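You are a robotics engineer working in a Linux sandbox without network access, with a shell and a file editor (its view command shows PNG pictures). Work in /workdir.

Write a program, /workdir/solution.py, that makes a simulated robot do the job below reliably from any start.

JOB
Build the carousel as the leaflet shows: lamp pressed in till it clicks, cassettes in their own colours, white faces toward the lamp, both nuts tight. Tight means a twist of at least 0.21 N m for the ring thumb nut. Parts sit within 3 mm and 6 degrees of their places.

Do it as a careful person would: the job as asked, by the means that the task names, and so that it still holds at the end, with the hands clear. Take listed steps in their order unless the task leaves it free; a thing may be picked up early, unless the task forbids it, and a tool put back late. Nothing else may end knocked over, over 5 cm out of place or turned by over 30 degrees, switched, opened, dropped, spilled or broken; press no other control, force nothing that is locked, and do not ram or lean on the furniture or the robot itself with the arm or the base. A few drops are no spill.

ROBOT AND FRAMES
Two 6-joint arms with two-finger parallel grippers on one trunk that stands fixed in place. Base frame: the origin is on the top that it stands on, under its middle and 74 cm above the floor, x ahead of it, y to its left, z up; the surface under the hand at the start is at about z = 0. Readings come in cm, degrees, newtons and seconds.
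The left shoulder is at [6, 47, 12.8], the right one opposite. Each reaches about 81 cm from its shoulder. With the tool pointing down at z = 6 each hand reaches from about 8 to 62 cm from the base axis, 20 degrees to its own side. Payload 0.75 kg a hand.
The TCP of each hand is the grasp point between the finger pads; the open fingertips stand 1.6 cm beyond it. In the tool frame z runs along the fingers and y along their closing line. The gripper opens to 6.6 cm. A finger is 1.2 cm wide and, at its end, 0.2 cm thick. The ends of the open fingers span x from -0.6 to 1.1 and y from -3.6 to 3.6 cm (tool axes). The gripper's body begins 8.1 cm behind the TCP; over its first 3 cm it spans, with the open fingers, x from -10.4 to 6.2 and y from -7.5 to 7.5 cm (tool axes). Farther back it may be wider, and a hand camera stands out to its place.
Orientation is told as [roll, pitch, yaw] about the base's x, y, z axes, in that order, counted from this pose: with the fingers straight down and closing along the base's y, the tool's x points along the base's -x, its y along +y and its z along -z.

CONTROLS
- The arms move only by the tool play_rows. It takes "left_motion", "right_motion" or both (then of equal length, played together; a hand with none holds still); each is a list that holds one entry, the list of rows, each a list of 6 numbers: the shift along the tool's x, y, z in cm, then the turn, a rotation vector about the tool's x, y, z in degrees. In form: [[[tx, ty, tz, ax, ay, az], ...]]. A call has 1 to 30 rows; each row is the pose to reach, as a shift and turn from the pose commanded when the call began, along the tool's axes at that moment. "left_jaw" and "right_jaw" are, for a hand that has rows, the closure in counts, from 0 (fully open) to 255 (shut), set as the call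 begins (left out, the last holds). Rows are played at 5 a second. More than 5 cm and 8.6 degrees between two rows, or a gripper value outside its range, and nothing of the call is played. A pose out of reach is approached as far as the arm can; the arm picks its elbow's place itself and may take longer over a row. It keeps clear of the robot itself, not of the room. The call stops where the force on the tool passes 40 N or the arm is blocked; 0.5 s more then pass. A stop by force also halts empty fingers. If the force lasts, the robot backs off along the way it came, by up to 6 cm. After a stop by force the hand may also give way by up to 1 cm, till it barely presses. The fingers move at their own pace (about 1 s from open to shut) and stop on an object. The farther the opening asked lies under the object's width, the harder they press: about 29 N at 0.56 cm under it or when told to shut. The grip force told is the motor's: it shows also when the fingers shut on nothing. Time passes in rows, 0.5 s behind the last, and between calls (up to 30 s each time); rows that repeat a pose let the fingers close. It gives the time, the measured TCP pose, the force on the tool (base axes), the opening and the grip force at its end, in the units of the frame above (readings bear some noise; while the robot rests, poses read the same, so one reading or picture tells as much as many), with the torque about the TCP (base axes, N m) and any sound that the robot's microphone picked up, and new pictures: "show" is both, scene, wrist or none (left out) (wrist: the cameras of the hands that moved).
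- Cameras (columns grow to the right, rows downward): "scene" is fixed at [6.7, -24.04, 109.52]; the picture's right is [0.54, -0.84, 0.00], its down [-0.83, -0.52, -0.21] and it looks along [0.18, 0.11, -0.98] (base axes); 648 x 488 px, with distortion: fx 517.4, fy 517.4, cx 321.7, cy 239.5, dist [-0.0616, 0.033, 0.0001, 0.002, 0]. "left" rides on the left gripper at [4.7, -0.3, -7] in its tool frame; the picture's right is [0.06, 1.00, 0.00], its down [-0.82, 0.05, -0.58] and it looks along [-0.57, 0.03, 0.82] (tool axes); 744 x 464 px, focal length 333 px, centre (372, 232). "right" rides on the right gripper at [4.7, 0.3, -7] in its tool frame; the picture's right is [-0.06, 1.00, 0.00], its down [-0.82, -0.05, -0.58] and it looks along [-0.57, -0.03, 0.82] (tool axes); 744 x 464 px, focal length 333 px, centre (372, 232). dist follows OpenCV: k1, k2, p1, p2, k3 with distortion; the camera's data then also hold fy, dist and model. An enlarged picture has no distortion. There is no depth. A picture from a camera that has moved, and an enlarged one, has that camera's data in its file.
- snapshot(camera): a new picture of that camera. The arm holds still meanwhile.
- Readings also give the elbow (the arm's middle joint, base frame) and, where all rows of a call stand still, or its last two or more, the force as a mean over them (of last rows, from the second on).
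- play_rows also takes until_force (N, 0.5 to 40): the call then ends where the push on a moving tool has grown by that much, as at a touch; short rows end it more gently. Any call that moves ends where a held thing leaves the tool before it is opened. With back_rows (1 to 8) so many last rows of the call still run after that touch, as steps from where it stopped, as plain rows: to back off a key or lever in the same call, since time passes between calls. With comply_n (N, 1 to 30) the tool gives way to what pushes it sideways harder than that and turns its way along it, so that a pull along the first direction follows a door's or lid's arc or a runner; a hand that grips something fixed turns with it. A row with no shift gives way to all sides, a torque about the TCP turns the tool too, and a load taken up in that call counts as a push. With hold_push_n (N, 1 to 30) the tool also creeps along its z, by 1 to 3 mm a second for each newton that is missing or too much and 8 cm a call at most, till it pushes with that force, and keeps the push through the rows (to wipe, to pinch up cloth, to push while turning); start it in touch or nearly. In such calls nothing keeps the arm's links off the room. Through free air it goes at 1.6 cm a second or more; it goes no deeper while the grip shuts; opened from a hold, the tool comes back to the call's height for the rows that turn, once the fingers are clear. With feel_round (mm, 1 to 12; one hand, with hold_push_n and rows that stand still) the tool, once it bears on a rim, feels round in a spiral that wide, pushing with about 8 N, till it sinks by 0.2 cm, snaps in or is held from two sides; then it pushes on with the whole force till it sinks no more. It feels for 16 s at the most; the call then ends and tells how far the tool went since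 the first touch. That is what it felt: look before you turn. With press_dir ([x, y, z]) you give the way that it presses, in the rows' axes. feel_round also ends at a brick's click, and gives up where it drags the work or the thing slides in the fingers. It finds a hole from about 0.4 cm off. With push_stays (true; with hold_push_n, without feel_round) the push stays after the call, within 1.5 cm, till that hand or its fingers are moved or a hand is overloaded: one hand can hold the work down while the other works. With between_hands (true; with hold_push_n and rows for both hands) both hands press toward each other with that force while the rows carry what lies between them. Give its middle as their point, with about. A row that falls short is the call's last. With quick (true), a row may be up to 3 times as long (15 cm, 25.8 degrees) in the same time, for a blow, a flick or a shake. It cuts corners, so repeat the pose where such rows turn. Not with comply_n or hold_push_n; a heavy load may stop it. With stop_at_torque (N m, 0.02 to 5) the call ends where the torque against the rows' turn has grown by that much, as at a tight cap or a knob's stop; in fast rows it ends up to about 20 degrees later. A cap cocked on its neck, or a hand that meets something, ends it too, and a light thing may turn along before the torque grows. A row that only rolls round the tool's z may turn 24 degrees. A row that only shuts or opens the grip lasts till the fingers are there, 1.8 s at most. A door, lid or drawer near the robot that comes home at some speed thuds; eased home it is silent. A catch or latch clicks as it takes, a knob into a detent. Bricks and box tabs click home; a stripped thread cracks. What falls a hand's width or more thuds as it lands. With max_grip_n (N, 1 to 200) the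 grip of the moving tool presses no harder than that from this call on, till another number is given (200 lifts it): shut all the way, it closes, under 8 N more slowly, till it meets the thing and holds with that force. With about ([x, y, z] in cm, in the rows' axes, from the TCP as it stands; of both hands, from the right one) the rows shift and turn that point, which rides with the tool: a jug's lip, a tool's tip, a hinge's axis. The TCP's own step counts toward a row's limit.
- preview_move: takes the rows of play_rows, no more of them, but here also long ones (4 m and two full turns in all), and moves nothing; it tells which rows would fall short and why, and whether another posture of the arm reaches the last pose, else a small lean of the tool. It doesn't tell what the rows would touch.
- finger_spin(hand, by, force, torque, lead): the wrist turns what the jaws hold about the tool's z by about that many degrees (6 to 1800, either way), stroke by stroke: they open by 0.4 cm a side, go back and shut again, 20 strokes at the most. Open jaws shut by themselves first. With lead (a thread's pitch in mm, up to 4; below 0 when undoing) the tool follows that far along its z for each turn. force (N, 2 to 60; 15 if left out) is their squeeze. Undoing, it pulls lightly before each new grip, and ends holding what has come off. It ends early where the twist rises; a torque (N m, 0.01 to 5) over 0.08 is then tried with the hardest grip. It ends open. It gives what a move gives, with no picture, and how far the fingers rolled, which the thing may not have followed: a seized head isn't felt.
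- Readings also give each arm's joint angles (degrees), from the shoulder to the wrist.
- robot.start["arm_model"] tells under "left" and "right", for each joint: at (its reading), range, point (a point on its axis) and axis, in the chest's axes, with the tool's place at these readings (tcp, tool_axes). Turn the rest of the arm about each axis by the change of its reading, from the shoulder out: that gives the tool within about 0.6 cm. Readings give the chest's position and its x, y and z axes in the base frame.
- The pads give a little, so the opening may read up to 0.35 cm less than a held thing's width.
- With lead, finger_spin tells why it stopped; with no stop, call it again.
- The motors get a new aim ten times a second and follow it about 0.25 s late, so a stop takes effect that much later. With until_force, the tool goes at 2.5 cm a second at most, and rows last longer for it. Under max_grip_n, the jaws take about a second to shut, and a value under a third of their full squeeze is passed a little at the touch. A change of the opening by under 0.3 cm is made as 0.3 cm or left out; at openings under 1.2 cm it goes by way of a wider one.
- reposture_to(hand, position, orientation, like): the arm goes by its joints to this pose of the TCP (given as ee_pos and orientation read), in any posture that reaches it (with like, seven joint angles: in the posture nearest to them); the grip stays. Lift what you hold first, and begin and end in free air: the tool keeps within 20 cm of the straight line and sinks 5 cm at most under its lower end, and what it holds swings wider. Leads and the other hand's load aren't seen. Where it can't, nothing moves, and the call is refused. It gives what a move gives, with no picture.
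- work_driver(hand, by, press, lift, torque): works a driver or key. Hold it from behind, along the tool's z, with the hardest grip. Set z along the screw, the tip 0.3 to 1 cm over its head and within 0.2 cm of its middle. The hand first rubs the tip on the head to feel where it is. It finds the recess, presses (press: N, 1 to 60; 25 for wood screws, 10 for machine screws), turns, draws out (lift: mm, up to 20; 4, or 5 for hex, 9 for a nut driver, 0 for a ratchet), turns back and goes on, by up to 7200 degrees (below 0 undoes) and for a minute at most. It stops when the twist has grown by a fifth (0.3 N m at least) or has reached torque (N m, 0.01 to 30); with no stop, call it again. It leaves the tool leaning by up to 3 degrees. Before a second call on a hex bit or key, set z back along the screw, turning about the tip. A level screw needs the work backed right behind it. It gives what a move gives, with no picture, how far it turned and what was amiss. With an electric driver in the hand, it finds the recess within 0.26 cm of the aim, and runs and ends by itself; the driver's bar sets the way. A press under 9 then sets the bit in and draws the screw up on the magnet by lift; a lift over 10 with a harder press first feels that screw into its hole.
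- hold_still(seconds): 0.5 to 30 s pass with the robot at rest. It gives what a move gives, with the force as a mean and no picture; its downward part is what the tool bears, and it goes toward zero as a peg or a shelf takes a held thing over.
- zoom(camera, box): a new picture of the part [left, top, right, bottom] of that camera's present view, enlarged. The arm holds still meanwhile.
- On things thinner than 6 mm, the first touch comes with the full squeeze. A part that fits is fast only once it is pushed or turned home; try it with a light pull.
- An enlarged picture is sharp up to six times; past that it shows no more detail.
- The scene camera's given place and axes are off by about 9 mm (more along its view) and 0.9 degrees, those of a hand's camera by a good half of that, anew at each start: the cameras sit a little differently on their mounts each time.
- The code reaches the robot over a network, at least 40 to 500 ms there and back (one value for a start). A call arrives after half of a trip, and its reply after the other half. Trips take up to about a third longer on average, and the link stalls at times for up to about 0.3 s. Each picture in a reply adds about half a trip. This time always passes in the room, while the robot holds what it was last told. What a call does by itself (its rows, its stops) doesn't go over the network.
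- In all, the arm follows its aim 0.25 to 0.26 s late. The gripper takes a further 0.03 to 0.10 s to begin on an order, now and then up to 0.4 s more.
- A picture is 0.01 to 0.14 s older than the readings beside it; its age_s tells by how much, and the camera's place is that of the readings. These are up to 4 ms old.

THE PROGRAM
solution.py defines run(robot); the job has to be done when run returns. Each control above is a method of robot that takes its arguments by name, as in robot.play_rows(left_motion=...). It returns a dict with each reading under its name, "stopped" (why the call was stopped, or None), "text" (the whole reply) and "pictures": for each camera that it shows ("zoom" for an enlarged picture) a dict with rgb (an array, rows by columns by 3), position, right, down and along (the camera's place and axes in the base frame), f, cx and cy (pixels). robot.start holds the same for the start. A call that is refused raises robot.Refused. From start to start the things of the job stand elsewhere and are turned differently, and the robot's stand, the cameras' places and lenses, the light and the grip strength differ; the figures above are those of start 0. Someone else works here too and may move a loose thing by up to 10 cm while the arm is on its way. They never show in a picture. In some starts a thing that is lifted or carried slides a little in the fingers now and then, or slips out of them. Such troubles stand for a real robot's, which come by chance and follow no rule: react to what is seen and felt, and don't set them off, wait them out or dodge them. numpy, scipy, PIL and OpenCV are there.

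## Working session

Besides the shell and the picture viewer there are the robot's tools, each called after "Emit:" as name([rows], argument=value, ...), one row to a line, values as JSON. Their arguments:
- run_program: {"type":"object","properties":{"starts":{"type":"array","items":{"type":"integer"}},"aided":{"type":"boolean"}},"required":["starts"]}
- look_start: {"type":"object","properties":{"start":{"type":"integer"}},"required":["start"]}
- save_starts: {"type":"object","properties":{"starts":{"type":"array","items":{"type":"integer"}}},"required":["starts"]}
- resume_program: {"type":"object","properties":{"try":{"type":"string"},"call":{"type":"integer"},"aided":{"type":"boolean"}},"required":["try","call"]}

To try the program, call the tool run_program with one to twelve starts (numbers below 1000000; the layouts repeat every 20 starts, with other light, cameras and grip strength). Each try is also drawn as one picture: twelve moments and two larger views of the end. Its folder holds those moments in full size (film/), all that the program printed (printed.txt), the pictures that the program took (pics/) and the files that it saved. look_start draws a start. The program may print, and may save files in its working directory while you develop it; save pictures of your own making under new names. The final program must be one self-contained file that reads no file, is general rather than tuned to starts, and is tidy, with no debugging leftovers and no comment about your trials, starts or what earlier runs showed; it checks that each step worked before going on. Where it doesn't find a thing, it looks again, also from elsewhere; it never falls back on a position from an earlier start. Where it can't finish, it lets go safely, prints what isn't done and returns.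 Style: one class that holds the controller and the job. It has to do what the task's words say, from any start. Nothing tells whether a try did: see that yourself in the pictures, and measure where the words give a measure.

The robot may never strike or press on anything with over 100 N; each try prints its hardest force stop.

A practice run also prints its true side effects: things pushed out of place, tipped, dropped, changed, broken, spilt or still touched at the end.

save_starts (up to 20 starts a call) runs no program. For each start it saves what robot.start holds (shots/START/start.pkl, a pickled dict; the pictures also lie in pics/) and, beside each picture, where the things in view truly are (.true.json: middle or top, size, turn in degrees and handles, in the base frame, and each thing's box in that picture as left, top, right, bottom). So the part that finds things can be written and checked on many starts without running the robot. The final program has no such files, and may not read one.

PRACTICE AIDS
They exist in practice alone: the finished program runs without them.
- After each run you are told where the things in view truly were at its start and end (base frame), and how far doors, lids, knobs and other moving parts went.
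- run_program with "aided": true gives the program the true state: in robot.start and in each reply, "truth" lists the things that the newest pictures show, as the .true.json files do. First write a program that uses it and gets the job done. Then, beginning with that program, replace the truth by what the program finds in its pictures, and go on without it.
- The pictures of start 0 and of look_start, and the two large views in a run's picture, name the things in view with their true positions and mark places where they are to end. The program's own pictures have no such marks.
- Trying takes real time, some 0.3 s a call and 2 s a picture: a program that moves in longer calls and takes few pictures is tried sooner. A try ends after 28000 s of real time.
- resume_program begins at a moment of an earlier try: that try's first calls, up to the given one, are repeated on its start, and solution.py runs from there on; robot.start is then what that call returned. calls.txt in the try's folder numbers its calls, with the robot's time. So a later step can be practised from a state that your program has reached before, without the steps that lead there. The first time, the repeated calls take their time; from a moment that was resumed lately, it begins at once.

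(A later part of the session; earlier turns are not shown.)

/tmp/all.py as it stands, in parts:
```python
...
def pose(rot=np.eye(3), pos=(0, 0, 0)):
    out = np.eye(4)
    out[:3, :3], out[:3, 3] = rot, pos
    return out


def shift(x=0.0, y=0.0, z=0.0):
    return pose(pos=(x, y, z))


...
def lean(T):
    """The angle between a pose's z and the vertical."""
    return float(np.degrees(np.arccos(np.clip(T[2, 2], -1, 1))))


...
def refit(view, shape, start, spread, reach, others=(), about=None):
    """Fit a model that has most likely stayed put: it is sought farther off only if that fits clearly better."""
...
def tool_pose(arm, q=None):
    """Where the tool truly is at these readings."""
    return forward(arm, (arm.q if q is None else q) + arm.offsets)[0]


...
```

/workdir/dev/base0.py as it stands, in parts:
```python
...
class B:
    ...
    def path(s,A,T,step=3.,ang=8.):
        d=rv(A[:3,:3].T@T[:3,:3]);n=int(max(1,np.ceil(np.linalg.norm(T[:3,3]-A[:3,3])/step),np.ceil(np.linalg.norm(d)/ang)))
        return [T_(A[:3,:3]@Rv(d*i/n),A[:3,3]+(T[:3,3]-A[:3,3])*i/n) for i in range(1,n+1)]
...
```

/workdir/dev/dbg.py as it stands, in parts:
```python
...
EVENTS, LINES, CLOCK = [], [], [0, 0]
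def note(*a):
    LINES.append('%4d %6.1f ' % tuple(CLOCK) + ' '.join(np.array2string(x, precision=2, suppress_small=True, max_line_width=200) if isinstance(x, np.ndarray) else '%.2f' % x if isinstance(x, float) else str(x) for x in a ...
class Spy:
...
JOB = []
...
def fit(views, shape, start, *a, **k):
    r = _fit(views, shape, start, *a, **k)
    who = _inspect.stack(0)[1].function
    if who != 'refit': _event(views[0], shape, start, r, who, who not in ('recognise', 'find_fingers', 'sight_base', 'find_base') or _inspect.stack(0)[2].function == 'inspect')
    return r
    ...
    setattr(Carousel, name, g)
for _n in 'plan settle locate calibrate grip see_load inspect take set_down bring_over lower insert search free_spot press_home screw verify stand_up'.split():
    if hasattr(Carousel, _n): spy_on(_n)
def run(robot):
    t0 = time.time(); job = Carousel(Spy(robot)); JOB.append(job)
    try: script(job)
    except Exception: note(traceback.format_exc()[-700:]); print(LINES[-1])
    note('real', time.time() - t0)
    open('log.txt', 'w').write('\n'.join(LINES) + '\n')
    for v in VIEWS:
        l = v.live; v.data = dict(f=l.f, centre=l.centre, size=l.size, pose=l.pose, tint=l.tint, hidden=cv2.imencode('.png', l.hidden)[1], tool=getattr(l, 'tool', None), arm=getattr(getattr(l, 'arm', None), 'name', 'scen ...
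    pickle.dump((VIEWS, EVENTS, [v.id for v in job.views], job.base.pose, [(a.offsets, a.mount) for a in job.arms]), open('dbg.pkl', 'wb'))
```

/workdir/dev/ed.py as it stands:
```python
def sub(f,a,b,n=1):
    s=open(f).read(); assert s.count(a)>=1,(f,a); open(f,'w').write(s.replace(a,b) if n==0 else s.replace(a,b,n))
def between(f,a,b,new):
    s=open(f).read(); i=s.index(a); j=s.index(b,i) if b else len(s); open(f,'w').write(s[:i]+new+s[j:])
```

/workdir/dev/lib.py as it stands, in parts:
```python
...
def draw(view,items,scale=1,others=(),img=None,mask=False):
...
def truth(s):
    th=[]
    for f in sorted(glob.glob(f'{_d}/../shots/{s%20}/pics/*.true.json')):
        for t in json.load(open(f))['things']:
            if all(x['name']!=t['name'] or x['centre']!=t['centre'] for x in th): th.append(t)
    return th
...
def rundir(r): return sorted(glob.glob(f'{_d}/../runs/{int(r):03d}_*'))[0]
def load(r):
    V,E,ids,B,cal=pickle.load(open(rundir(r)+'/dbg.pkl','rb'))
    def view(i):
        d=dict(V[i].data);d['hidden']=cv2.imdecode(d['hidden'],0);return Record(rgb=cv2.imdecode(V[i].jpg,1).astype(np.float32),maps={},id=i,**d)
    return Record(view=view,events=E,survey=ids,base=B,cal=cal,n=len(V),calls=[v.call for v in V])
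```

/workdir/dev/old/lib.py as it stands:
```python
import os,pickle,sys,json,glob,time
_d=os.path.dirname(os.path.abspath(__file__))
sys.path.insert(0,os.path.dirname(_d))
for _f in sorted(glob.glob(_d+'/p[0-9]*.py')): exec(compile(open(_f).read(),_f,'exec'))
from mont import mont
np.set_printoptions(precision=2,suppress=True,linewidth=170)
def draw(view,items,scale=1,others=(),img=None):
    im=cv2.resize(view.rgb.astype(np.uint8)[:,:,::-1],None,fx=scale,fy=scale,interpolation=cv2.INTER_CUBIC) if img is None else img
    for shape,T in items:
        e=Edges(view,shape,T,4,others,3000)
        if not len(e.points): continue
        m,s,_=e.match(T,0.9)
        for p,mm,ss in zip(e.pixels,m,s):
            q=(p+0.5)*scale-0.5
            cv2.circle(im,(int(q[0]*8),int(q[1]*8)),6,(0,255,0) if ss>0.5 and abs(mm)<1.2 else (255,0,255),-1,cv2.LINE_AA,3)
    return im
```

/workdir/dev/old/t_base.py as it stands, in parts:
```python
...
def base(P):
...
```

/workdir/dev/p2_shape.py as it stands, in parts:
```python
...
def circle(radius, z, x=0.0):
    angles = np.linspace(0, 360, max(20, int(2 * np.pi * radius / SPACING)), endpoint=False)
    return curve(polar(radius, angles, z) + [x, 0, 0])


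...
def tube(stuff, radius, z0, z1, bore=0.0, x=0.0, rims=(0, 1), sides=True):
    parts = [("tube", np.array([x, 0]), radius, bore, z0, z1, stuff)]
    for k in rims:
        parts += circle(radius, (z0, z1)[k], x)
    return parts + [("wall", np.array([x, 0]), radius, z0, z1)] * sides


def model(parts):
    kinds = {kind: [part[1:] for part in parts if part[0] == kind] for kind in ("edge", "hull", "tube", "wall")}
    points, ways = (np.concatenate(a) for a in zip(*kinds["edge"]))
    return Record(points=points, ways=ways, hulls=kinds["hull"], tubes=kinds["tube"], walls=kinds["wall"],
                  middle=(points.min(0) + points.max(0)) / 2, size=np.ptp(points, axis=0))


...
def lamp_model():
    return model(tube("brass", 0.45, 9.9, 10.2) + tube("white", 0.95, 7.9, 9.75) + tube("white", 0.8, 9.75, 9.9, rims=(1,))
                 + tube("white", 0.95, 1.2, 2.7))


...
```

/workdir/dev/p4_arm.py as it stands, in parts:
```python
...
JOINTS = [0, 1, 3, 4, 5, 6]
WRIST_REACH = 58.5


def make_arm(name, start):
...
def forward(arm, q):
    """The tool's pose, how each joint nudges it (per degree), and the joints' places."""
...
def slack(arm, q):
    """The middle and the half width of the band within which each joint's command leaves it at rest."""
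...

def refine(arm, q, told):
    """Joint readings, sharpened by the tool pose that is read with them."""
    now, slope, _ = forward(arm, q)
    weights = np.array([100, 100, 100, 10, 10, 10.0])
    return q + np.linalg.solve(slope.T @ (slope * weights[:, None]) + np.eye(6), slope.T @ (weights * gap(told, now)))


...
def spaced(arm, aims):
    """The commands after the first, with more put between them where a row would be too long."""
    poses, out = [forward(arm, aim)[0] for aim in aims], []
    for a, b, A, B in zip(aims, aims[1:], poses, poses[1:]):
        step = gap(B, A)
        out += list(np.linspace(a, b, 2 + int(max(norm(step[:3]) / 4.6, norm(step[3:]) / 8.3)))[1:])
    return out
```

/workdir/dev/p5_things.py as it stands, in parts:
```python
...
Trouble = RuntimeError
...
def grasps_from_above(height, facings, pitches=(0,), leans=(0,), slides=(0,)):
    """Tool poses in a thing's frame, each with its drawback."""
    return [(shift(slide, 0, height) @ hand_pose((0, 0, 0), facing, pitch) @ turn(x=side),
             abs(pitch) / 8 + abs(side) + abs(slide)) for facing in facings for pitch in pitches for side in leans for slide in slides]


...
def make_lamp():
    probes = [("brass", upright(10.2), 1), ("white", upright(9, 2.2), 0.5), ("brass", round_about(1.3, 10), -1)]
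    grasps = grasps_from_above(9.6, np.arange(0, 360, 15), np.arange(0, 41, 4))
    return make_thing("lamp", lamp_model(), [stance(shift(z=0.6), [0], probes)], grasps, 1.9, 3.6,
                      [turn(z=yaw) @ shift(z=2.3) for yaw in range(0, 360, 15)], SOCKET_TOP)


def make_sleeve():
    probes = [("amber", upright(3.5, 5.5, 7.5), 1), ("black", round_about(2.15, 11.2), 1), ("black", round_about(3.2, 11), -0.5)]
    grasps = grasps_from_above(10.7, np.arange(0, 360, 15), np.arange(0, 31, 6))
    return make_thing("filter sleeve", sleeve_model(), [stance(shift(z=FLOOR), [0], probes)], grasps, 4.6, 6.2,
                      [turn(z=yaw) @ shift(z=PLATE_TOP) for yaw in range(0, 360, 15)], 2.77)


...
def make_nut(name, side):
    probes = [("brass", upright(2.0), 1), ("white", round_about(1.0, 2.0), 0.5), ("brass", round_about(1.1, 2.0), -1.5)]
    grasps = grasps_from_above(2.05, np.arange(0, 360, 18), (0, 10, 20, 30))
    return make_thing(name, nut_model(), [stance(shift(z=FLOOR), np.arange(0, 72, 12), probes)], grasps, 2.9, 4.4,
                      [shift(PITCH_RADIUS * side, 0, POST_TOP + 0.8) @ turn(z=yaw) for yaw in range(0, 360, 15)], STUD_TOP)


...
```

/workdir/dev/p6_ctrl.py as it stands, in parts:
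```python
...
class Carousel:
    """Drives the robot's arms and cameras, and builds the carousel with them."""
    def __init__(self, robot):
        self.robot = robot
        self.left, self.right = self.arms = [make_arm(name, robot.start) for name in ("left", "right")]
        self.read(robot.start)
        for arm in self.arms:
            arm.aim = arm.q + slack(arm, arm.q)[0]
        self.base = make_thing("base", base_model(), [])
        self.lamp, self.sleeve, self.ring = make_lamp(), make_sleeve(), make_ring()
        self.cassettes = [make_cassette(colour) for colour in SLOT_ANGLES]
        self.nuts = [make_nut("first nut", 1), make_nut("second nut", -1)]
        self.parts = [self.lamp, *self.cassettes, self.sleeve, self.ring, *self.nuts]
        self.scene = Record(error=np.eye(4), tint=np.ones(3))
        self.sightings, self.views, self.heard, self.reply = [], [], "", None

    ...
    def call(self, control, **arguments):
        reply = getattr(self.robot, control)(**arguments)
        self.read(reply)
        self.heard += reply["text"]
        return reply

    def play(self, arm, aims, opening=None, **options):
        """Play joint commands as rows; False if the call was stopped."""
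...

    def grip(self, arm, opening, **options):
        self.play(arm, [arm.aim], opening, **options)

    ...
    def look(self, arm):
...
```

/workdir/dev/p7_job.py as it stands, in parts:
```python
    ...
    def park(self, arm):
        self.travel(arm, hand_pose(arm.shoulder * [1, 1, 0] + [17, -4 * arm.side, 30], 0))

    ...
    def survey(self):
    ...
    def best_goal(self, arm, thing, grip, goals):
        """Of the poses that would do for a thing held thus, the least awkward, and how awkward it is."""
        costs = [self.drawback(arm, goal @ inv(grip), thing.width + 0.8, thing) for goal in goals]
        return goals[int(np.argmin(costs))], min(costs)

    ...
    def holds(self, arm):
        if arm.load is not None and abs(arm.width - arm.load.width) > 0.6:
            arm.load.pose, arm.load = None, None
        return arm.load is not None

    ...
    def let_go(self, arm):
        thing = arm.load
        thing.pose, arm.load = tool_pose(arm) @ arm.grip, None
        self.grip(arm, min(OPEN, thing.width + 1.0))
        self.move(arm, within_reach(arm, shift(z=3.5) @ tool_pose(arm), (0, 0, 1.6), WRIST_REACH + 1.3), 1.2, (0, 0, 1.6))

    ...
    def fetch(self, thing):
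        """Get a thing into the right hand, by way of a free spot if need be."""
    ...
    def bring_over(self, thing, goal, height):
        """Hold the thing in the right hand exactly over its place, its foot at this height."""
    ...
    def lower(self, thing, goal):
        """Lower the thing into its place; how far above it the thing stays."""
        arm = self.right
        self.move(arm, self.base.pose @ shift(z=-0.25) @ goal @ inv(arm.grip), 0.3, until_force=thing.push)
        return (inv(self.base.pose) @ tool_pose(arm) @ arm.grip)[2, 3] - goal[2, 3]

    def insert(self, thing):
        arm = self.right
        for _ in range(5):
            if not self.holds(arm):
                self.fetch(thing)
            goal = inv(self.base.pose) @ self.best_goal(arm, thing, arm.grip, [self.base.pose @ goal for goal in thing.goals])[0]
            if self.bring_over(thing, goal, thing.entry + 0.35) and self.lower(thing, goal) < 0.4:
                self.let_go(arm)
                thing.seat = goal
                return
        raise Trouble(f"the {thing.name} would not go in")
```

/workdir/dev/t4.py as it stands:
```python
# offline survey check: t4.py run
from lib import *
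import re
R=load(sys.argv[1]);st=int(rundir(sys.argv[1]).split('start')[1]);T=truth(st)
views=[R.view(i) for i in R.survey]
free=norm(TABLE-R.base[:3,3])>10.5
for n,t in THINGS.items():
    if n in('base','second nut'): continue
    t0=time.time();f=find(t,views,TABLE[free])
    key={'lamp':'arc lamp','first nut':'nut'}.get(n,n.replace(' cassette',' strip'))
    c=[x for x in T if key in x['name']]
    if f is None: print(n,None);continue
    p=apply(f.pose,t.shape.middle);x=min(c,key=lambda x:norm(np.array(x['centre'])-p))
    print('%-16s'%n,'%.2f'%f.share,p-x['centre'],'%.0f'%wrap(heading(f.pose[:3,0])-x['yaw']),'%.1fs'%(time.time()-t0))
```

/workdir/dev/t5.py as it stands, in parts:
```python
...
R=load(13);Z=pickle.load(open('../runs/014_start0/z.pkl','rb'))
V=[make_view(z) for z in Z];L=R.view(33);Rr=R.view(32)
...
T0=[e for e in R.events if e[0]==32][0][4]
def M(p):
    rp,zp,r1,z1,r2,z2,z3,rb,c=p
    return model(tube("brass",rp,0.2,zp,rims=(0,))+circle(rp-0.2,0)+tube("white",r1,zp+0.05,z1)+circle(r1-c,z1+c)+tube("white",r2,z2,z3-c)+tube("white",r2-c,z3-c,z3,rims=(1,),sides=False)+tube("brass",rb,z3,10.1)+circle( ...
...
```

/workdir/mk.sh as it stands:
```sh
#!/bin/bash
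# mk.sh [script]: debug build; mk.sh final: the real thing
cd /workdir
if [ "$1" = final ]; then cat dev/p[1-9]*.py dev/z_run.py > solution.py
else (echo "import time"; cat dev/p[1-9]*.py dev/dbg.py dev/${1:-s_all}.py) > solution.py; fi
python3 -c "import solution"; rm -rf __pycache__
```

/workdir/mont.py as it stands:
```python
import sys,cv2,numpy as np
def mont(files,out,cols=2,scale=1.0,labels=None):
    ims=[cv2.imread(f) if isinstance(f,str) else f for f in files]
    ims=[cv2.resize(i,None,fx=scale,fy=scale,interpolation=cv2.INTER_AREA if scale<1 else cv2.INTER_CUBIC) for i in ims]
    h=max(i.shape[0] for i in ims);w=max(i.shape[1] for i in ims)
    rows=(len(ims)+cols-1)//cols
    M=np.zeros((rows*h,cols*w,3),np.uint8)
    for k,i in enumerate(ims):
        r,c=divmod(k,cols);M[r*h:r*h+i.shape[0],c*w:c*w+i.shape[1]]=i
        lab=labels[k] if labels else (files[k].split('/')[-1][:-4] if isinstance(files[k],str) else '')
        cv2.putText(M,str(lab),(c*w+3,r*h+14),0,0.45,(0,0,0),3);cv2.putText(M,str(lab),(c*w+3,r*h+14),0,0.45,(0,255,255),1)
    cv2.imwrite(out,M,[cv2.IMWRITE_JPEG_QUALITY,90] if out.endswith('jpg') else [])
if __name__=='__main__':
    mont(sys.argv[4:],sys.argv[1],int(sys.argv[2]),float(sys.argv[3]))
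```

View /workdir/v/a.jpg

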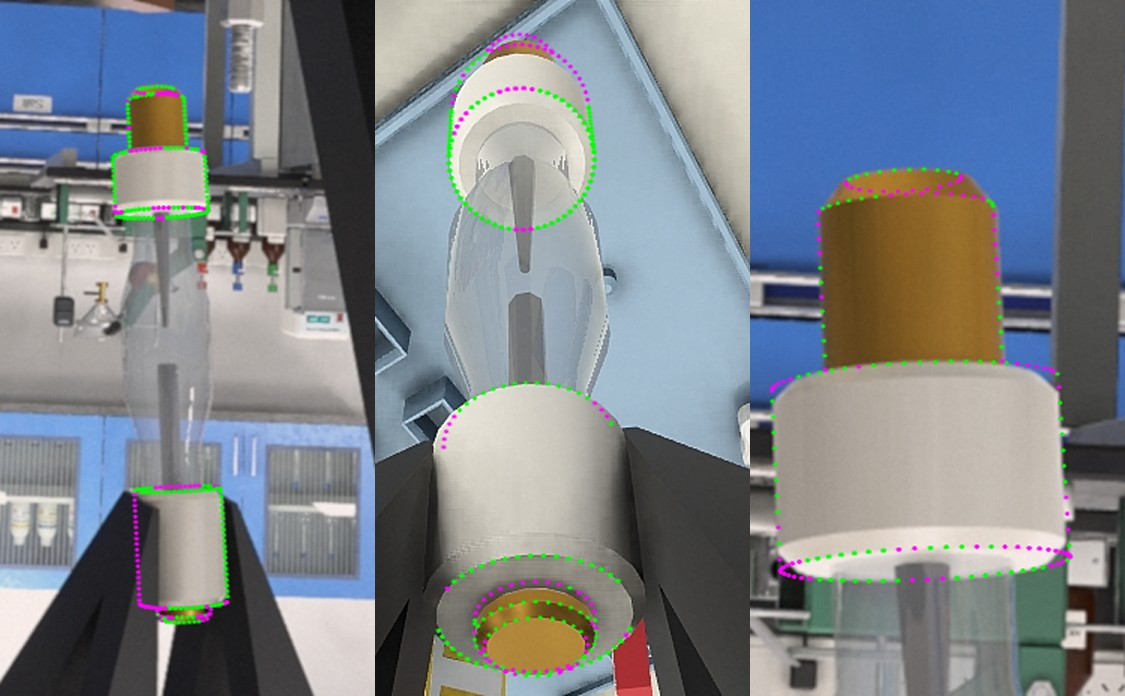

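```bash
cd /workdir/dev && python3 - <<'E'
from ed import *
between('p2_shape.py','def lamp_model','def sleeve_model','''def lamp_model():
    parts = tube("brass", 0.575, 0.18, 1.3, rims=(0,)) + tube("white", 0.94, 1.4, 2.43) + tube("white", 0.94, 7.8, 9.8)
    return model(parts + circle(0.4, 0) + tube("brass", 0.5, 9.9, 10.1, rims=(1,)) + circle(0.4, 10.2))


''')
between('t5.py','def M(p)','','''m=lamp_model()
T=[fit([V[0],V[2]],m,fit([V[0]],m,T0,[1,1,1,3,3,.01],40).pose,[1,1,1,3,3,.01],20).pose,fit([V[1]],m,T0,[.3,.3,.3,3,3,.01],20).pose]
print(gap(T[0],T0),gap(T[1],T0));v=R.view(31);f=refit(v,m,[e for e in R.events if e[0]==31][0][4],[1,1,.3,.5,.5,.01],28);print(f.share,f.pose[:3,3],lean(f.pose))
mont([draw(V[0],[(m,T[0])])[:,250:500],draw(V[1],[(m,T[1])])[:,250:500],draw(V[2],[(m,T[0])])[:,250:500],draw(v,[(m,f.pose)],3)[:464,980:1230]],'../v/a.jpg',4,1.4)
''')
E
rm -f ../v/a.jpg; python3 t5.py
```

```text
{'name': 'arc lamp', 'centre': [43.5, 0.0, 5.7], 'size': [1.9, 1.9, 10.2], 'yaw': -90.0, 'tilt': 0, 'foot_top_z': [0.6, 10.8], 'box': [25, 129, 128, 208]}
[-0.45  0.16  0.32 -3.49  3.33 -0.08] [-0.06 -0.08 -0.06 -1.23  0.82 -0.  ]
0.7232913067831027 [43.5  -0.19  0.6 ] 0.3646429402312013
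```

View /workdir/v/a.jpg

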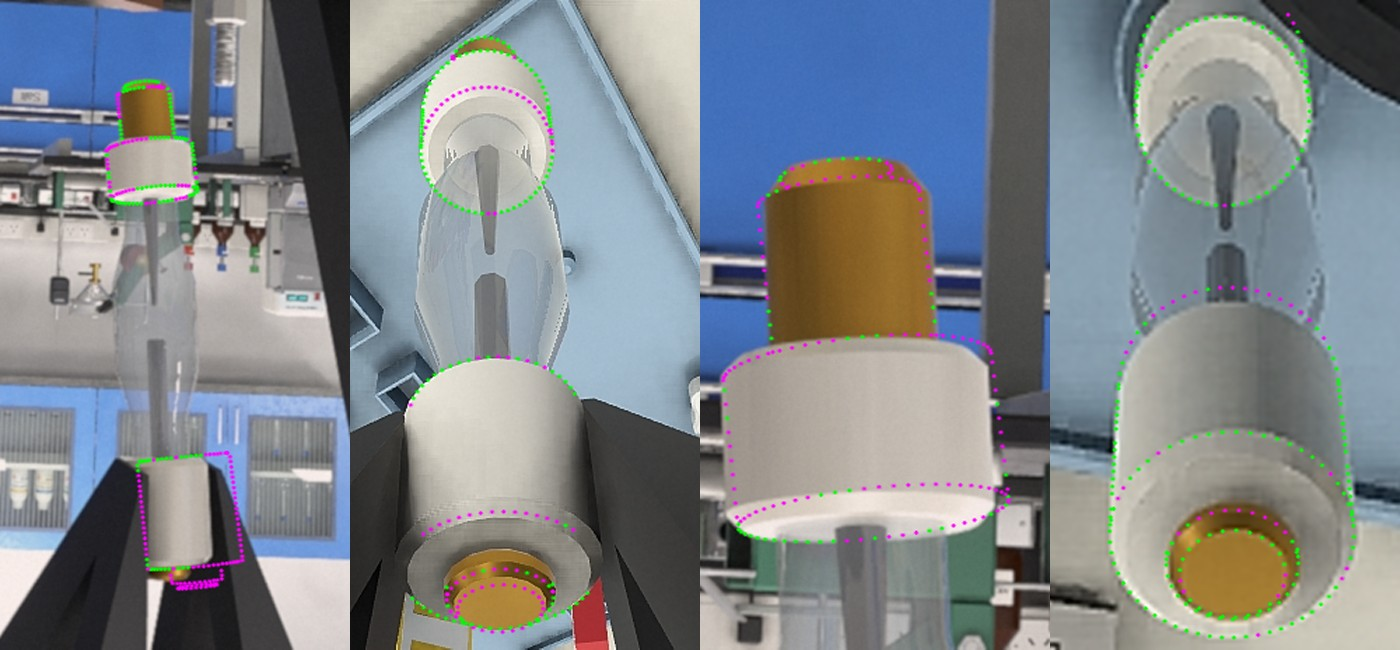

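```bash
cd /workdir/dev && sed -i 's/tube("white", 0.94, 7.8, 9.8)/tube("white", 0.94, 8.04, 9.8)/; s/tube("brass", 0.5, 9.9, 10.1, rims=(1,)) + circle(0.4, 10.2)/tube("brass", 0.51, 9.9, 10.12, rims=(1,)) + circle(0.43, 10.2)/' p2_shape.py && sed -i 's/^mont(\[draw(V\[0\].*/mont([draw(V[1],[(m,T[1])])[:,250:500],draw(v,[(m,f.pose)],3)[:464,980:1230],draw(Rr,[(m,fit([Rr],m,T0,[.3,.3,.3,3,3,.01],7).pose)],2)[50:514,610:860]],"..\/v\/a.jpg",4,1.2)/' t5.py; rm -f ../v/a.jpg; python3 t5.py | tail -2
```

```text
[-0.41 -0.24  0.25 -0.39  4.    0.01] [-0.08 -0.09  0.16  0.46 -0.16 -0.  ]
0.7931419736484874 [43.5  -0.19  0.61] 0.3289609580528421
```

View /workdir/v/a.jpg

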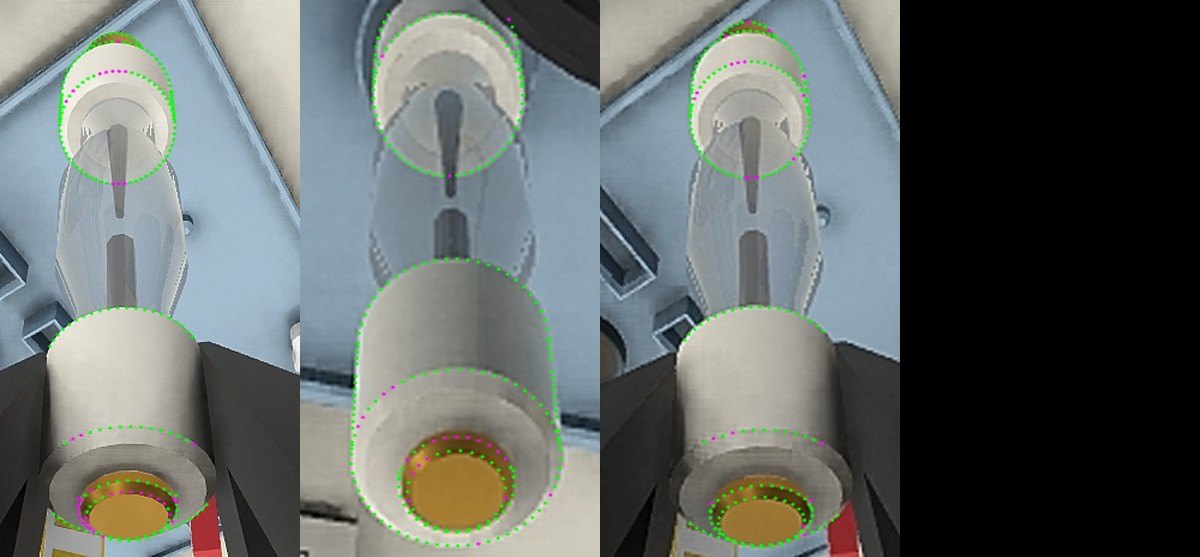

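```bash
cd /workdir/dev
python3 - <<'E'
from ed import *
sub('p5_things.py','shift(z=2.3) for yaw','shift(z=2.2) for yaw')
sub('p5_things.py','grasps, 1.9, 3.6','grasps, 1.85, 3.6')
sub('p5_things.py','grasps_from_above(10.7,','grasps_from_above(11.0,')
sub('p4_arm.py','WRIST_REACH = 58.5\n','WRIST_REACH = 58.5\nSTIFFNESS = np.array([43, 265, 227, 10.4, 37, 10.4])  # N m per radian\n')
sub('p4_arm.py','def refine(','''def strain(arm, force, point):
    """How far the joints' commands must lie beyond the joints for a force (N) at a point in the tool's frame."""
    T, slope, _ = forward(arm, arm.q + arm.offsets)
    torques = slope.T @ np.r_[np.degrees(force), np.cross(T[:3, :3] @ point, force)] / 100
    return np.degrees(torques / STIFFNESS)


def refine(''')
sub('p6_ctrl.py','''    def grip(self''','''    def push(self, arm, newtons, point):
        """Press straight down for a moment through a point in the tool's frame, then ease off."""
        relaxed = arm.q + slack(arm, arm.q)[0]
        beyond = strain(arm, [0, 0, -newtons], point)
        self.play(arm, spaced(arm, [arm.aim] + [relaxed + beyond * share for share in (0.25, 0.5, 0.7, 0.85, 1, 1, 1)]))
        self.play(arm, spaced(arm, [arm.aim] + [arm.q + slack(arm, arm.q)[0] + beyond * share for share in (0.5, 0)]))

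    def grip(self''')
between('p7_job.py','    def insert','','''    def press_home(self, thing):
        """Press ever harder until the thing clicks."""
        for newtons in (14, 20, 26, 32, 38):
            if "click" in self.heard:
                break
            self.push(self.right, newtons, self.right.grip[:3, 3])
        return "click" in self.heard

    def screw(self, nut):
        """Run a nut down its stud and tighten it."""
        arm = self.right
        for _ in range(5):
            reply = self.call("finger_spin", hand=arm.name, by=1800, force=12, torque=0.3, lead=1.25)
            arm.aim = arm.q + slack(arm, arm.q)[0]
            self.look(arm)
            if reply["stopped"]:
                break
        return True

    def insert(self, thing):
        arm = self.right
        for _ in range(5):
            if not self.holds(arm):
                self.fetch(thing)
            goal = inv(self.base.pose) @ self.best_goal(arm, thing, arm.grip, [self.base.pose @ goal for goal in thing.goals])[0]
            if not self.bring_over(thing, goal, thing.entry + 0.35):
                continue
            self.heard = ""
            short = self.lower(thing, goal)
            if thing is self.lamp:
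                done = short < 1.0 and self.press_home(thing)
            elif thing in self.nuts:
                done = self.screw(thing)
            else:
                done = short < 0.4
            if done:
                self.let_go(arm)
                thing.seat = goal
                return
        raise Trouble(f"the {thing.name} would not go in")
''')
sub('p5_things.py','''for yaw in range(0, 360, 15)], STUD_TOP)''','''for yaw in range(0, 360, 15)], STUD_TOP, 4)''')
sub('dbg.py','def run(robot):','''TRACE = []
_play = Carousel.play
def _p(s, arm, *a, **k):
    r = _play(s, arm, *a, **k); TRACE.append((CLOCK[0], arm.name, r, arm.aim.copy(), arm.q.copy(), arm.force.copy(), np.array(s.reply[arm.name + '_torque']))); return r
Carousel.play = _p
def checkpoint(job):
    d = {k: v for k, v in job.__dict__.items() if k not in ('robot', 'reply', 'views')}
    pickle.dump((d, [Record(**{**v.__dict__, 'maps': {}, 'rgb': v.rgb.astype(np.uint8), 'arm': None}) for v in job.views]), open('ck_%d.pkl' % CLOCK[0], 'wb')); note('CHECKPOINT')
def restore(job, path):
    d, job.views = pickle.load(open(path, 'rb'))
    for v in job.views: v.rgb = v.rgb.astype(np.float32)
    def merge(new, old, keys):
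        for k in keys: setattr(new, k, getattr(old, k))
    twin = {o.name: n for n, o in zip(job.parts, d['parts'])}
    for n, o in zip(job.parts + [job.base], d['parts'] + [d['base']]):
        merge(n, o, ('pose', 'seat')); n.stance = None if o.stance is None else n.stances[[x is o.stance for x in o.stances].index(True)]
    for n, o in zip(job.arms, d['arms']):
        merge(n, o, [k for k in o.__dict__ if k != 'load']); n.load = o.load and twin[o.load.name]
    job.scene = d['scene']; job.sightings = d['sightings']
    for s in job.sightings: s.arm = job.arms[s.arm.name == 'right']
    CLOCK[0] = int(path.split('_')[-1][:-4])
RESUME = None
def run(robot):''')
sub('dbg.py',"t0 = time.time(); job = Carousel(Spy(robot)); JOB.append(job)","""t0 = time.time(); spy = Spy(robot)
    if RESUME: spy.start = {**pickle.load(open('/workdir/shots/0/start.pkl', 'rb')), **robot.start}
    job = Carousel(spy); JOB.append(job)
    if RESUME: restore(job, RESUME)""")
sub('dbg.py',"    open('log.txt', 'w')","    pickle.dump((TRACE, [Record(**{**a.__dict__, 'load': None}) for a in job.arms]), open('trace.pkl', 'wb'))\n    open('log.txt', 'w')")
sub('dbg.py',"press_home screw","push press_home screw")
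E
cat > s_all.py <<'E'
def script(job):
    if not RESUME: job.survey()
    for part in job.parts:
        if part.seat is None: checkpoint(job); job.insert(part)
    checkpoint(job)
    job.park(job.right)
E
cat > ../lg.sh <<'E'
#!/bin/bash
# lg.sh run [from-pattern] [n]
f=$(ls -d /workdir/runs/$(printf %03d $1)_*)/log.txt
awk -v p="${2:-plan}" '$0~p{f=1} f' $f | grep -v -e calibrate -e 'settle True' -e '  grip ' | sed 's/  */ /g; s/ cassette//g' | cut -c1-${4:-170} | head -${3:-60}
E
chmod +x ../lg.sh; cd ..; ./mk.sh
```

```text
(no output)
```

Emit:
run_program(starts=[0])

```text
start 0: the program ran to its end; ended at 205 s after 124 calls; force stops 0; side effects: none; picture: runs/015_start0/film.png
truly, at the start (base frame, cm): carousel base middle [28.3, -21.0, 7.2], turned 76.0 degrees; red strip cassette middle [30.0, 11.0, 5.5], turned 65.0 degrees; orange strip cassette middle [44.8, -51.0, 5.5], turned -90.0 degrees; yellow strip cassette middle [37.0, 10.0, 5.5], turned -54.0 degrees; green strip cassette middle [44.8, -39.0, 5.5], turned -90.0 degrees; teal strip cassette middle [48.3, -42.0, 5.5], turned 88.0 degrees; blue strip cassette middle [24.8, 16.3, 5.5], turned 7.0 degrees; purple strip cassette middle [44.8, -45.0, 5.5], turned -90.0 degrees; brown strip cassette middle [30.3, 15.8, 5.5], turned 98.0 degrees; filter sleeve middle [37.6, 0.5, 6.1], turned 157.0 degrees; carousel top ring middle [30.5, -54.4, 2.4], turned 143.0 degrees; arc lamp middle [43.5, 0.0, 5.7], turned -90.0 degrees; ring thumb nut middle [45.3, 13.8, 1.4], turned 65.0 degrees; ring thumb nut middle [22.2, 9.2, 1.4], turned 16.0 degrees; lamp tray middle [35.0, 6.0, 1.1], turned -90.0 degrees; teal test t-shirt middle [50.0, 35.6, 2.8], its own corners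 (two of the hem, then the upper outer ends) [[56.3, 33.8, 0.2], [53.4, 42.5, 0.2], [50.4, 45.2, 0.1], [54.4, 27.4, 0.1]], the middle of its top edge [40.0, 37.7, 0.2], 20% lying open
truly, at the end (base frame, cm): carousel base middle [28.3, -21.0, 7.2], turned 76.0 degrees; red strip cassette middle [30.0, 11.0, 5.5], turned 65.0 degrees; orange strip cassette middle [44.8, -51.0, 5.5], turned -90.0 degrees; yellow strip cassette middle [37.0, 10.0, 5.5], turned -54.0 degrees; green strip cassette middle [44.8, -39.0, 5.5], turned -90.0 degrees; teal strip cassette middle [48.3, -42.0, 5.5], turned 88.0 degrees; blue strip cassette middle [24.8, 16.3, 5.5], turned 7.0 degrees; purple strip cassette middle [44.8, -45.0, 5.5], turned -90.0 degrees; brown strip cassette middle [30.3, 15.8, 5.5], turned 98.0 degrees; filter sleeve middle [37.6, 0.5, 6.1], turned 157.0 degrees; carousel top ring middle [30.5, -54.4, 2.4], turned 143.0 degrees; arc lamp middle [28.3, -21.0, 7.2], turned -58.0 degrees; ring thumb nut middle [45.3, 13.8, 1.4], turned 65.0 degrees; ring thumb nut middle [22.2, 9.2, 1.4], turned 16.0 degrees; ring tray middle [35.0, -48.0, 1.1], turned -90.0 degrees; teal test t-shirt middle [50.0, 35.6, 2.8], its own corners (two of the hem, then the upper outer ends) [[56.3, 33.8, 0.2], [53.4, 42.5, 0.2], [50.4, 45.2, 0.1], [54.4, 27.4, 0.1]], the middle of its top edge [40.0, 37.7, 0.2], 20% lying open
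 124  204.5 k (most recent call last):
  File "solution.py", line 1401, in run
    try: script(job)
         ~~~~~~^^^^^
  File "solution.py", line 1412, in script
    if part.seat is None: checkpoint(job); job.insert(part)
                                           ~~~~~~~~~~^^^^^^
  File "solution.py", line 1360, in g
    r = f(s, *a, **k)
  File "solution.py", line 1307, in insert
    self.fetch(thing)
    ~~~~~~~~~~^^^^^^^
  File "solution.py", line 1229, in fetch
    self.search(thing)
    ~~~~~~~~~~~^^^^^^^
  File "solution.py", line 1360, in g
    r = f(s, *a, **k)
  File "solution.py", line 1061, in search
    raise Trouble(f"the {thing.name} was not found")
RuntimeError: the lamp was not found
```

```bash
cd /workdir && ./lg.sh 15 plan 30 300; echo; grep -e CHECK -e ' insert ' -e ' lower ' -e search -e real runs/015_start0/log.txt | grep -v CHECK | cut -c1-70
```

```text
 46 77.9 plan lamp right True 2.17 grasp [0. 0. 9.6] tilt 16.00
 48 94.2 fit recognise v19 lamp 0.83 [-0.15 -0.12 0.08 0.22 0.11 -0. ]
 48 94.2 inspect right lamp True F [ -8.9 -13.5 -5.5]
 48 94.2 plan lamp right True 2.72 grasp [0. 0. 9.6] tilt 20.00
 51 97.3 fit take v20 lamp 0.77 [-0.01 0. -0.05 -0.17 0.07 0. ]
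 57 105.6 settle False [ 0.08 -0.03 0.11 -0.12 -0.03 -0.15]
 59 108.3 take right lamp True F [-2. -2.1 -6.4]
 62 112.4 fit see_load v21 lamp 0.74 [ 0.03 0.05 0.03 0.22 -0.41 -0.01]
 62 112.4 load True [3.15 0.02 8.91] [ 21.18 -159.07 -3.77] 1.76
 62 112.4 fit see_base v21 base 0.81 [ 0.03 -0.02 0.01 -0.04 -0.14 -0.01]
 65 115.9 fit see_base v22 base 0.76 [-0.01 0.03 0.02 0.18 0.29 0.16]
 65 115.9 fit bring_over v22 lamp 0.81 [ 0. -0. 0. -0.01 -0.01 0. ]
 67 118.4 bring_over lamp True F [0.2 2.2 3.8]
 68 120.2 lower lamp 0.01 F [ 0.7 1. 11.1]
 69 122.3 < play_rows heard: snap
 70 123.3 push right None F [2.6 4.6 0. ]
 72 126.4 push right None F [1.5 3.2 0.6]
 74 129.4 push right None F [0.3 2.4 1.8]
 75 131.6 < play_rows stopped in row 7 (right hand): the held thing left the tool; the commanded pose is now the measured one
 76 132.6 push right None F [-1.5 -2.7 -3.3]
 78 135.7 push right None F [-0.8 -0.7 0.7]
 78 135.7 press_home lamp False F [-0.8 -0.7 0.7]
 96 161.2 locate lamp False False False
 110 184.2 locate lamp False False False
 124 204.5 locate lamp False False False
 124 204.5 k (most recent call last):
 File "solution.py", line 1401, in run
 try: script(job)
 ~~~~~~^^^^^
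 File "solution.py", line 1412, in script

  68  120.2 lower lamp 0.01 F [ 0.7  1.  11.1]
    self.search(thing)
  File "solution.py", line 1061, in search
 124  204.5 real 142.53
```

```bash
cd /workdir/dev && cat > t6.py <<'E'
from lib import *
TR,A=pickle.load(open(rundir(sys.argv[1])+'/trace.pkl','rb'));A={a.name:a for a in A}
X=[];Y=[]
for c,n,ok,aim,q,F,Tq in TR:
    a=A[n];T,J,_=forward(a,q)
    tau=J.T@np.r_[np.degrees(F)/100,Tq]
    if ok: X.append(np.radians(aim-q-slack(a,q)[0]));Y.append(tau)
    if len(sys.argv)>2 and int(sys.argv[2])<=c<=int(sys.argv[3]): print(c,ok,'e',aim-q,'F',F,'T',Tq,'p',tool_pose(a,q)[:3,3],'%.1f'%(180-lean(tool_pose(a,q))))
X,Y=np.array(X),np.array(Y)
for j in range(6): print(j,np.polyfit(X[:,j],Y[:,j],1),'%.2f'%np.corrcoef(X[:,j],Y[:,j])[0,1])
E
python3 t6.py 15 66 76
```

```text
66 True e [-0.21  0.12 -0.1   0.02 -0.59 -0.15] F [-1.7 -0.1  4.3] T [-0.25  0.14  0.  ] p [ 28.1  -21.12  13.28] 19.5
67 True e [-0.08  0.14 -0.25 -0.35 -0.34 -0.01] F [0.2 2.2 3.8] T [-0.21  0.21 -0.03] p [ 28.15 -21.17  13.21] 19.6
68 True e [ 0.22  0.39  0.08 -0.27 -0.32  0.06] F [ 0.7  1.  11.1] T [-0.24  0.33  0.  ] p [ 28.3  -21.05  11.69] 20.2
69 True e [-0.08  0.48  0.62  0.23  0.81 -0.22] F [ 8.9 11.1 14.5] T [-0.07  0.18 -0.04] p [ 28.09 -21.24  11.55] 19.6
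70 True e [-0.02 -0.63 -0.34  0.12 -0.27 -0.11] F [2.6 4.6 0. ] T [-0.06  0.09 -0.03] p [ 28.11 -21.25  11.56] 19.6
71 True e [0.07 0.92 1.22 0.08 1.68 0.03] F [12.7 16.7 14.7] T [ 0.44 -0.33 -0.03] p [ 28.01 -21.33  11.51] 19.4
72 True e [-0.01 -0.62 -0.39  0.14 -0.24 -0.11] F [1.5 3.2 0.6] T [ 0.01 -0.01  0.01] p [ 28.02 -21.37  11.5 ] 19.4
73 True e [-0.04  1.26  1.22  0.14  2.07  0.07] F [14.2 18.2 20.9] T [ 0.4  -0.15 -0.05] p [ 27.66 -21.68  11.09] 18.4
74 True e [-0.02 -0.61 -0.35  0.16 -0.25 -0.13] F [0.3 2.4 1.8] T [-0.17  0.14 -0.02] p [ 27.68 -21.7   11.1 ] 18.4
75 False e [ 0.   -0.62 -0.35  0.   -0.17  0.  ] F [1.3 3.7 1.2] T [-0.21  0.13  0.01] p [ 25.98 -23.6    8.45] 11.5
76 True e [ 0.07 -0.77 -0.8  -0.07 -0.36  0.2 ] F [-1.5 -2.7 -3.3] T [-0.17  0.17 -0.01] p [ 25.77 -23.88   8.13] 10.7
0 [-13.71   0.02] -0.22
1 [-39.62  -0.15] -0.33
2 [-232.91   -0.48] -0.74
3 [ 1.23 -0.02] 0.03
4 [-125.7    -0.07] -0.52
5 [-2.83 -0.  ] -0.40
```

```bash
cd /workdir/dev && python3 -c "
from lib import *
TR,A=pickle.load(open(rundir(15)+'/trace.pkl','rb'));a=A[1];D={t[0]:t for t in TR}
def tq(c):
    _,n,ok,aim,q,F,Tq=D[c];return forward(a,q)[1].T@np.r_[np.degrees(F)/100,Tq],aim-q
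for i,j in ((69,70),(71,70),(71,72),(73,72),(73,74)):
    (t1,e1),(t2,e2)=tq(i),tq(j);print(e1-e2,t1-t2,(t1-t2)/np.radians(e1-e2))
"
```

```text
[-0.06  1.11  0.96  0.11  1.08 -0.11] [-0.23 -5.01 -7.74 -0.19 -2.64  0.03] [ 220.71 -258.46 -463.56 -100.03 -140.13  -14.99]
[ 0.09  1.55  1.56 -0.04  1.95  0.14] [  0.03  -5.86 -10.66  -0.21  -4.62   0.02] [  16.41 -217.07 -391.67  294.33 -135.72    8.31]
[ 0.08  1.53  1.61 -0.06  1.92  0.14] [  0.01  -5.56 -10.9   -0.16  -4.8    0.06] [   5.9  -207.76 -388.13  158.05 -143.42   26.5 ]
[-0.03  1.88  1.61 -0.    2.31  0.18] [ -0.09  -7.55 -13.54  -0.13  -5.44   0.12] [  162.07  -230.69  -481.31 13013.24  -135.16    36.42]
[-0.02  1.87  1.57 -0.03  2.32  0.21] [ -0.19  -7.39 -13.8   -0.2   -5.85   0.1 ] [ 589.83 -226.1  -502.49  454.71 -144.28   26.39]
```

```bash
cd /workdir/dev && python3 - <<'E'
from ed import *
sub('p4_arm.py','[43, 265, 227, 10.4, 37, 10.4]','[200, 225, 450, 100, 140, 26]')
between('p7_job.py','    def press_home','    def screw','''    def press_home(self, thing):
        """Press ever harder until the thing clicks."""
        for newtons in (12, 16, 20, 24, 28, 32):
            if not self.clicked and self.holds(self.right):
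                self.push(self.right, newtons, self.right.grip[:3, 3])
        return self.clicked

''')
sub('p7_job.py','self.heard = ""','self.clicked = False')
sub('p6_ctrl.py','''        self.heard += reply["text"]
''','''        sounds = reply["text"].partition("heard:")[2].partition("\\n")[0]
        self.clicked |= "snap" in sounds or "click" in sounds
''')
sub('p6_ctrl.py','self.sightings, self.views, self.heard, self.reply = [], [], "", None','self.sightings, self.views, self.clicked, self.reply = [], [], False, None')
sub('dbg.py',"note(traceback.format_exc()[-700:]); print(LINES[-1])","note(traceback.format_exc()[-900:]); print(LINES[-1].strip().split('\\n')[-1])")
E
cd ..; ./mk.sh
```

```text
(no output)
```

Emit:
run_program(starts=[0])

```text
start 0: the program ran to its end; ended at 422 s after 303 calls; force stops 0; side effects: none; picture: runs/016_start0/film.png
truly, at the start (base frame, cm): carousel base middle [28.3, -21.0, 7.2], turned 76.0 degrees; red strip cassette middle [30.0, 11.0, 5.5], turned 65.0 degrees; orange strip cassette middle [44.8, -51.0, 5.5], turned -90.0 degrees; yellow strip cassette middle [37.0, 10.0, 5.5], turned -54.0 degrees; green strip cassette middle [44.8, -39.0, 5.5], turned -90.0 degrees; teal strip cassette middle [48.3, -42.0, 5.5], turned 88.0 degrees; blue strip cassette middle [24.8, 16.3, 5.5], turned 7.0 degrees; purple strip cassette middle [44.8, -45.0, 5.5], turned -90.0 degrees; brown strip cassette middle [30.3, 15.8, 5.5], turned 98.0 degrees; filter sleeve middle [37.6, 0.5, 6.1], turned 157.0 degrees; carousel top ring middle [30.5, -54.4, 2.4], turned 143.0 degrees; arc lamp middle [43.5, 0.0, 5.7], turned -90.0 degrees; ring thumb nut middle [45.3, 13.8, 1.4], turned 65.0 degrees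; ring thumb nut middle [22.2, 9.2, 1.4], turned 16.0 degrees; lamp tray middle [35.0, 6.0, 1.1], turned -90.0 degrees; teal test t-shirt middle [50.0, 35.6, 2.8], its own corners (two of the hem, then the upper outer ends) [[56.3, 33.8, 0.2], [53.4, 42.5, 0.2], [50.4, 45.2, 0.1], [54.4, 27.4, 0.1]], the middle of its top edge [40.0, 37.7, 0.2], 20% lying open
truly, at the end (base frame, cm): carousel base middle [28.3, -21.0, 7.2], turned 76.0 degrees; red strip cassette middle [30.0, 11.0, 5.5], turned 65.0 degrees; orange strip cassette middle [44.8, -51.0, 5.5], turned -90.0 degrees; yellow strip cassette middle [37.0, 10.0, 5.5], turned -54.0 degrees; green strip cassette middle [44.8, -39.0, 5.5], turned -90.0 degrees; teal strip cassette middle [48.3, -42.0, 5.5], turned 88.0 degrees; blue strip cassette middle [12.2, -0.2, 5.0], turned -89.0 degrees; purple strip cassette middle [20.7, -21.5, 7.0], turned 94.0 degrees; brown strip cassette middle [22.5, -25.9, 7.0], turned 130.0 degrees; filter sleeve middle [37.6, 0.5, 6.1], turned 157.0 degrees; carousel top ring middle [30.5, -54.4, 2.4], turned 143.0 degrees; arc lamp middle [28.3, -21.0, 7.2], turned -59.0 degrees; ring thumb nut middle [45.3, 13.8, 1.4], turned 65.0 degrees; ring thumb nut middle [22.2, 9.2, 1.4], turned 16.0 degrees; lamp tray middle [35.0, 6.0, 1.1], turned -90.0 degrees; ring tray middle [35.0, -48.0, 1.1], turned -90.0 degrees
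RuntimeError: the blue cassette could not be picked up
```

```bash
cd /workdir && grep -e ' push ' -e heard -e ' lower ' -e search -e real -e Error runs/016_start0/log.txt | cut -c1-70
```

```text
  65  111.3 lower lamp 0.00 F [0.5 0.6 9.2]
  67  114.4 push right None F [0.6 1.8 5.7]
  68  116.4    < play_rows heard: snap
  69  117.5 push right None F [2.9 0.2 4.5]
 119  186.1 lower brown cassette -0.05 F [-2.9  0.2 10.8]
 151  232.3 lower purple cassette -0.08 F [ 1.2 -2.  10.6]
RuntimeError: the blue cassette could not be picked up
 303  421.8 real 271.55
```

```bash
cd /workdir && ./lg.sh 16 'set_down' 200 | awk '/blue/{f=1} f' | sed -n '8,30p'; cd dev; python3 t6.py 16 65 69 | head -5
```

```text
 168 257.9 fit see_load v36 blue 0.68 [-0.06 0.21 0.14 0.86 0.35 0.84]
 168 257.9 load True [ 0.2 -0.09 8.85] [ -1.78 -179.1 -0.87] 1.09
 170 261.6 < play_rows stopped in row 8 (left hand): FORCE; 
 172 263.9 set_down left None F [ 0.1 0.9 -0.1]
 172 263.9 plan blue left False 4.03 grasp [0. 0. 9.2] tilt 0.00
 175 266.1 fit recognise v37 blue 0.28 [ 0.04 -0.11 -0.22 -0.06 0.01 -0.72]
 175 266.1 fit recognise v37 blue 0.35 [ 0. -0.05 -0.11 -0.05 0.36 -0.25]
 175 266.1 inspect left blue True F [0.3 0.6 1.1]
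 175 266.1 plan blue left False 4.04 grasp [0. 0. 9.2] tilt 0.00
 178 269.0 fit take v38 blue 0.72 [-0.04 0.01 0.01 -0.01 -0.28 0.05]
 182 274.8 take left blue True F [ 0.5 0.4 -0.7]
 182 274.8 free_spot [12.2 -0.2 0. ] F [ 0.5 0.4 -0.7]
 186 279.3 fit see_load v39 blue 0.77 [ 0.04 0.09 0.02 0.26 -0.37 0.2 ]
 186 279.3 load True [-0.04 0.04 8.86] [ 0.19 179.89 -0.57] 1.09
 188 283.1 < play_rows stopped in row 8 (left hand): FORCE; 
 190 285.4 set_down left None F [ 0.1 -0.4 -0.1]
 190 285.4 plan blue left False 4.03 grasp [0. 0. 9.2] tilt 0.00
 193 287.7 fit recognise v40 blue 0.37 [ 0.01 -0.03 -0.26 -0.09 0.33 -0.52]
 193 287.7 inspect left blue True F [-0.7 0. 0.1]
 193 287.7 plan blue left False 4.04 grasp [0. 0. 9.2] tilt 0.00
 196 290.6 fit take v41 blue 0.74 [-0.01 0.04 0.01 0.18 -0.29 0.46]
 201 298.0 take left blue True F [ 0. 0. -0.8]
 201 298.0 free_spot [12.2 -0.2 0. ] F [ 0. 0. -0.8]
65 True e [-0.02  0.43  0.09 -0.19 -0.62  0.23] F [0.5 0.6 9.2] T [-0.34  0.17  0.01] p [ 28.08 -21.02  11.61] 19.6
66 True e [-0.17  0.39  0.11  0.44  0.19 -0.53] F [ 2.8  2.5 16.2] T [-0.2   0.28 -0.06] p [ 28.08 -21.01  11.59] 19.7
67 True e [-0.03 -0.64 -0.33  0.06 -0.25 -0.08] F [0.6 1.8 5.7] T [0.02 0.14 0.02] p [ 28.08 -21.    11.6 ] 19.7
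68 True e [-0.13  0.68  0.23  0.38  0.11 -0.61] F [ 0.6 -0.7 13.9] T [ 0.36 -0.01 -0.01] p [ 28.02 -21.07  11.5 ] 19.5
69 True e [-0.08 -0.64 -0.34  0.18 -0.28 -0.2 ] F [2.9 0.2 4.5] T [0.23 0.11 0.08] p [ 28.02 -21.07  11.5 ] 19.5
```

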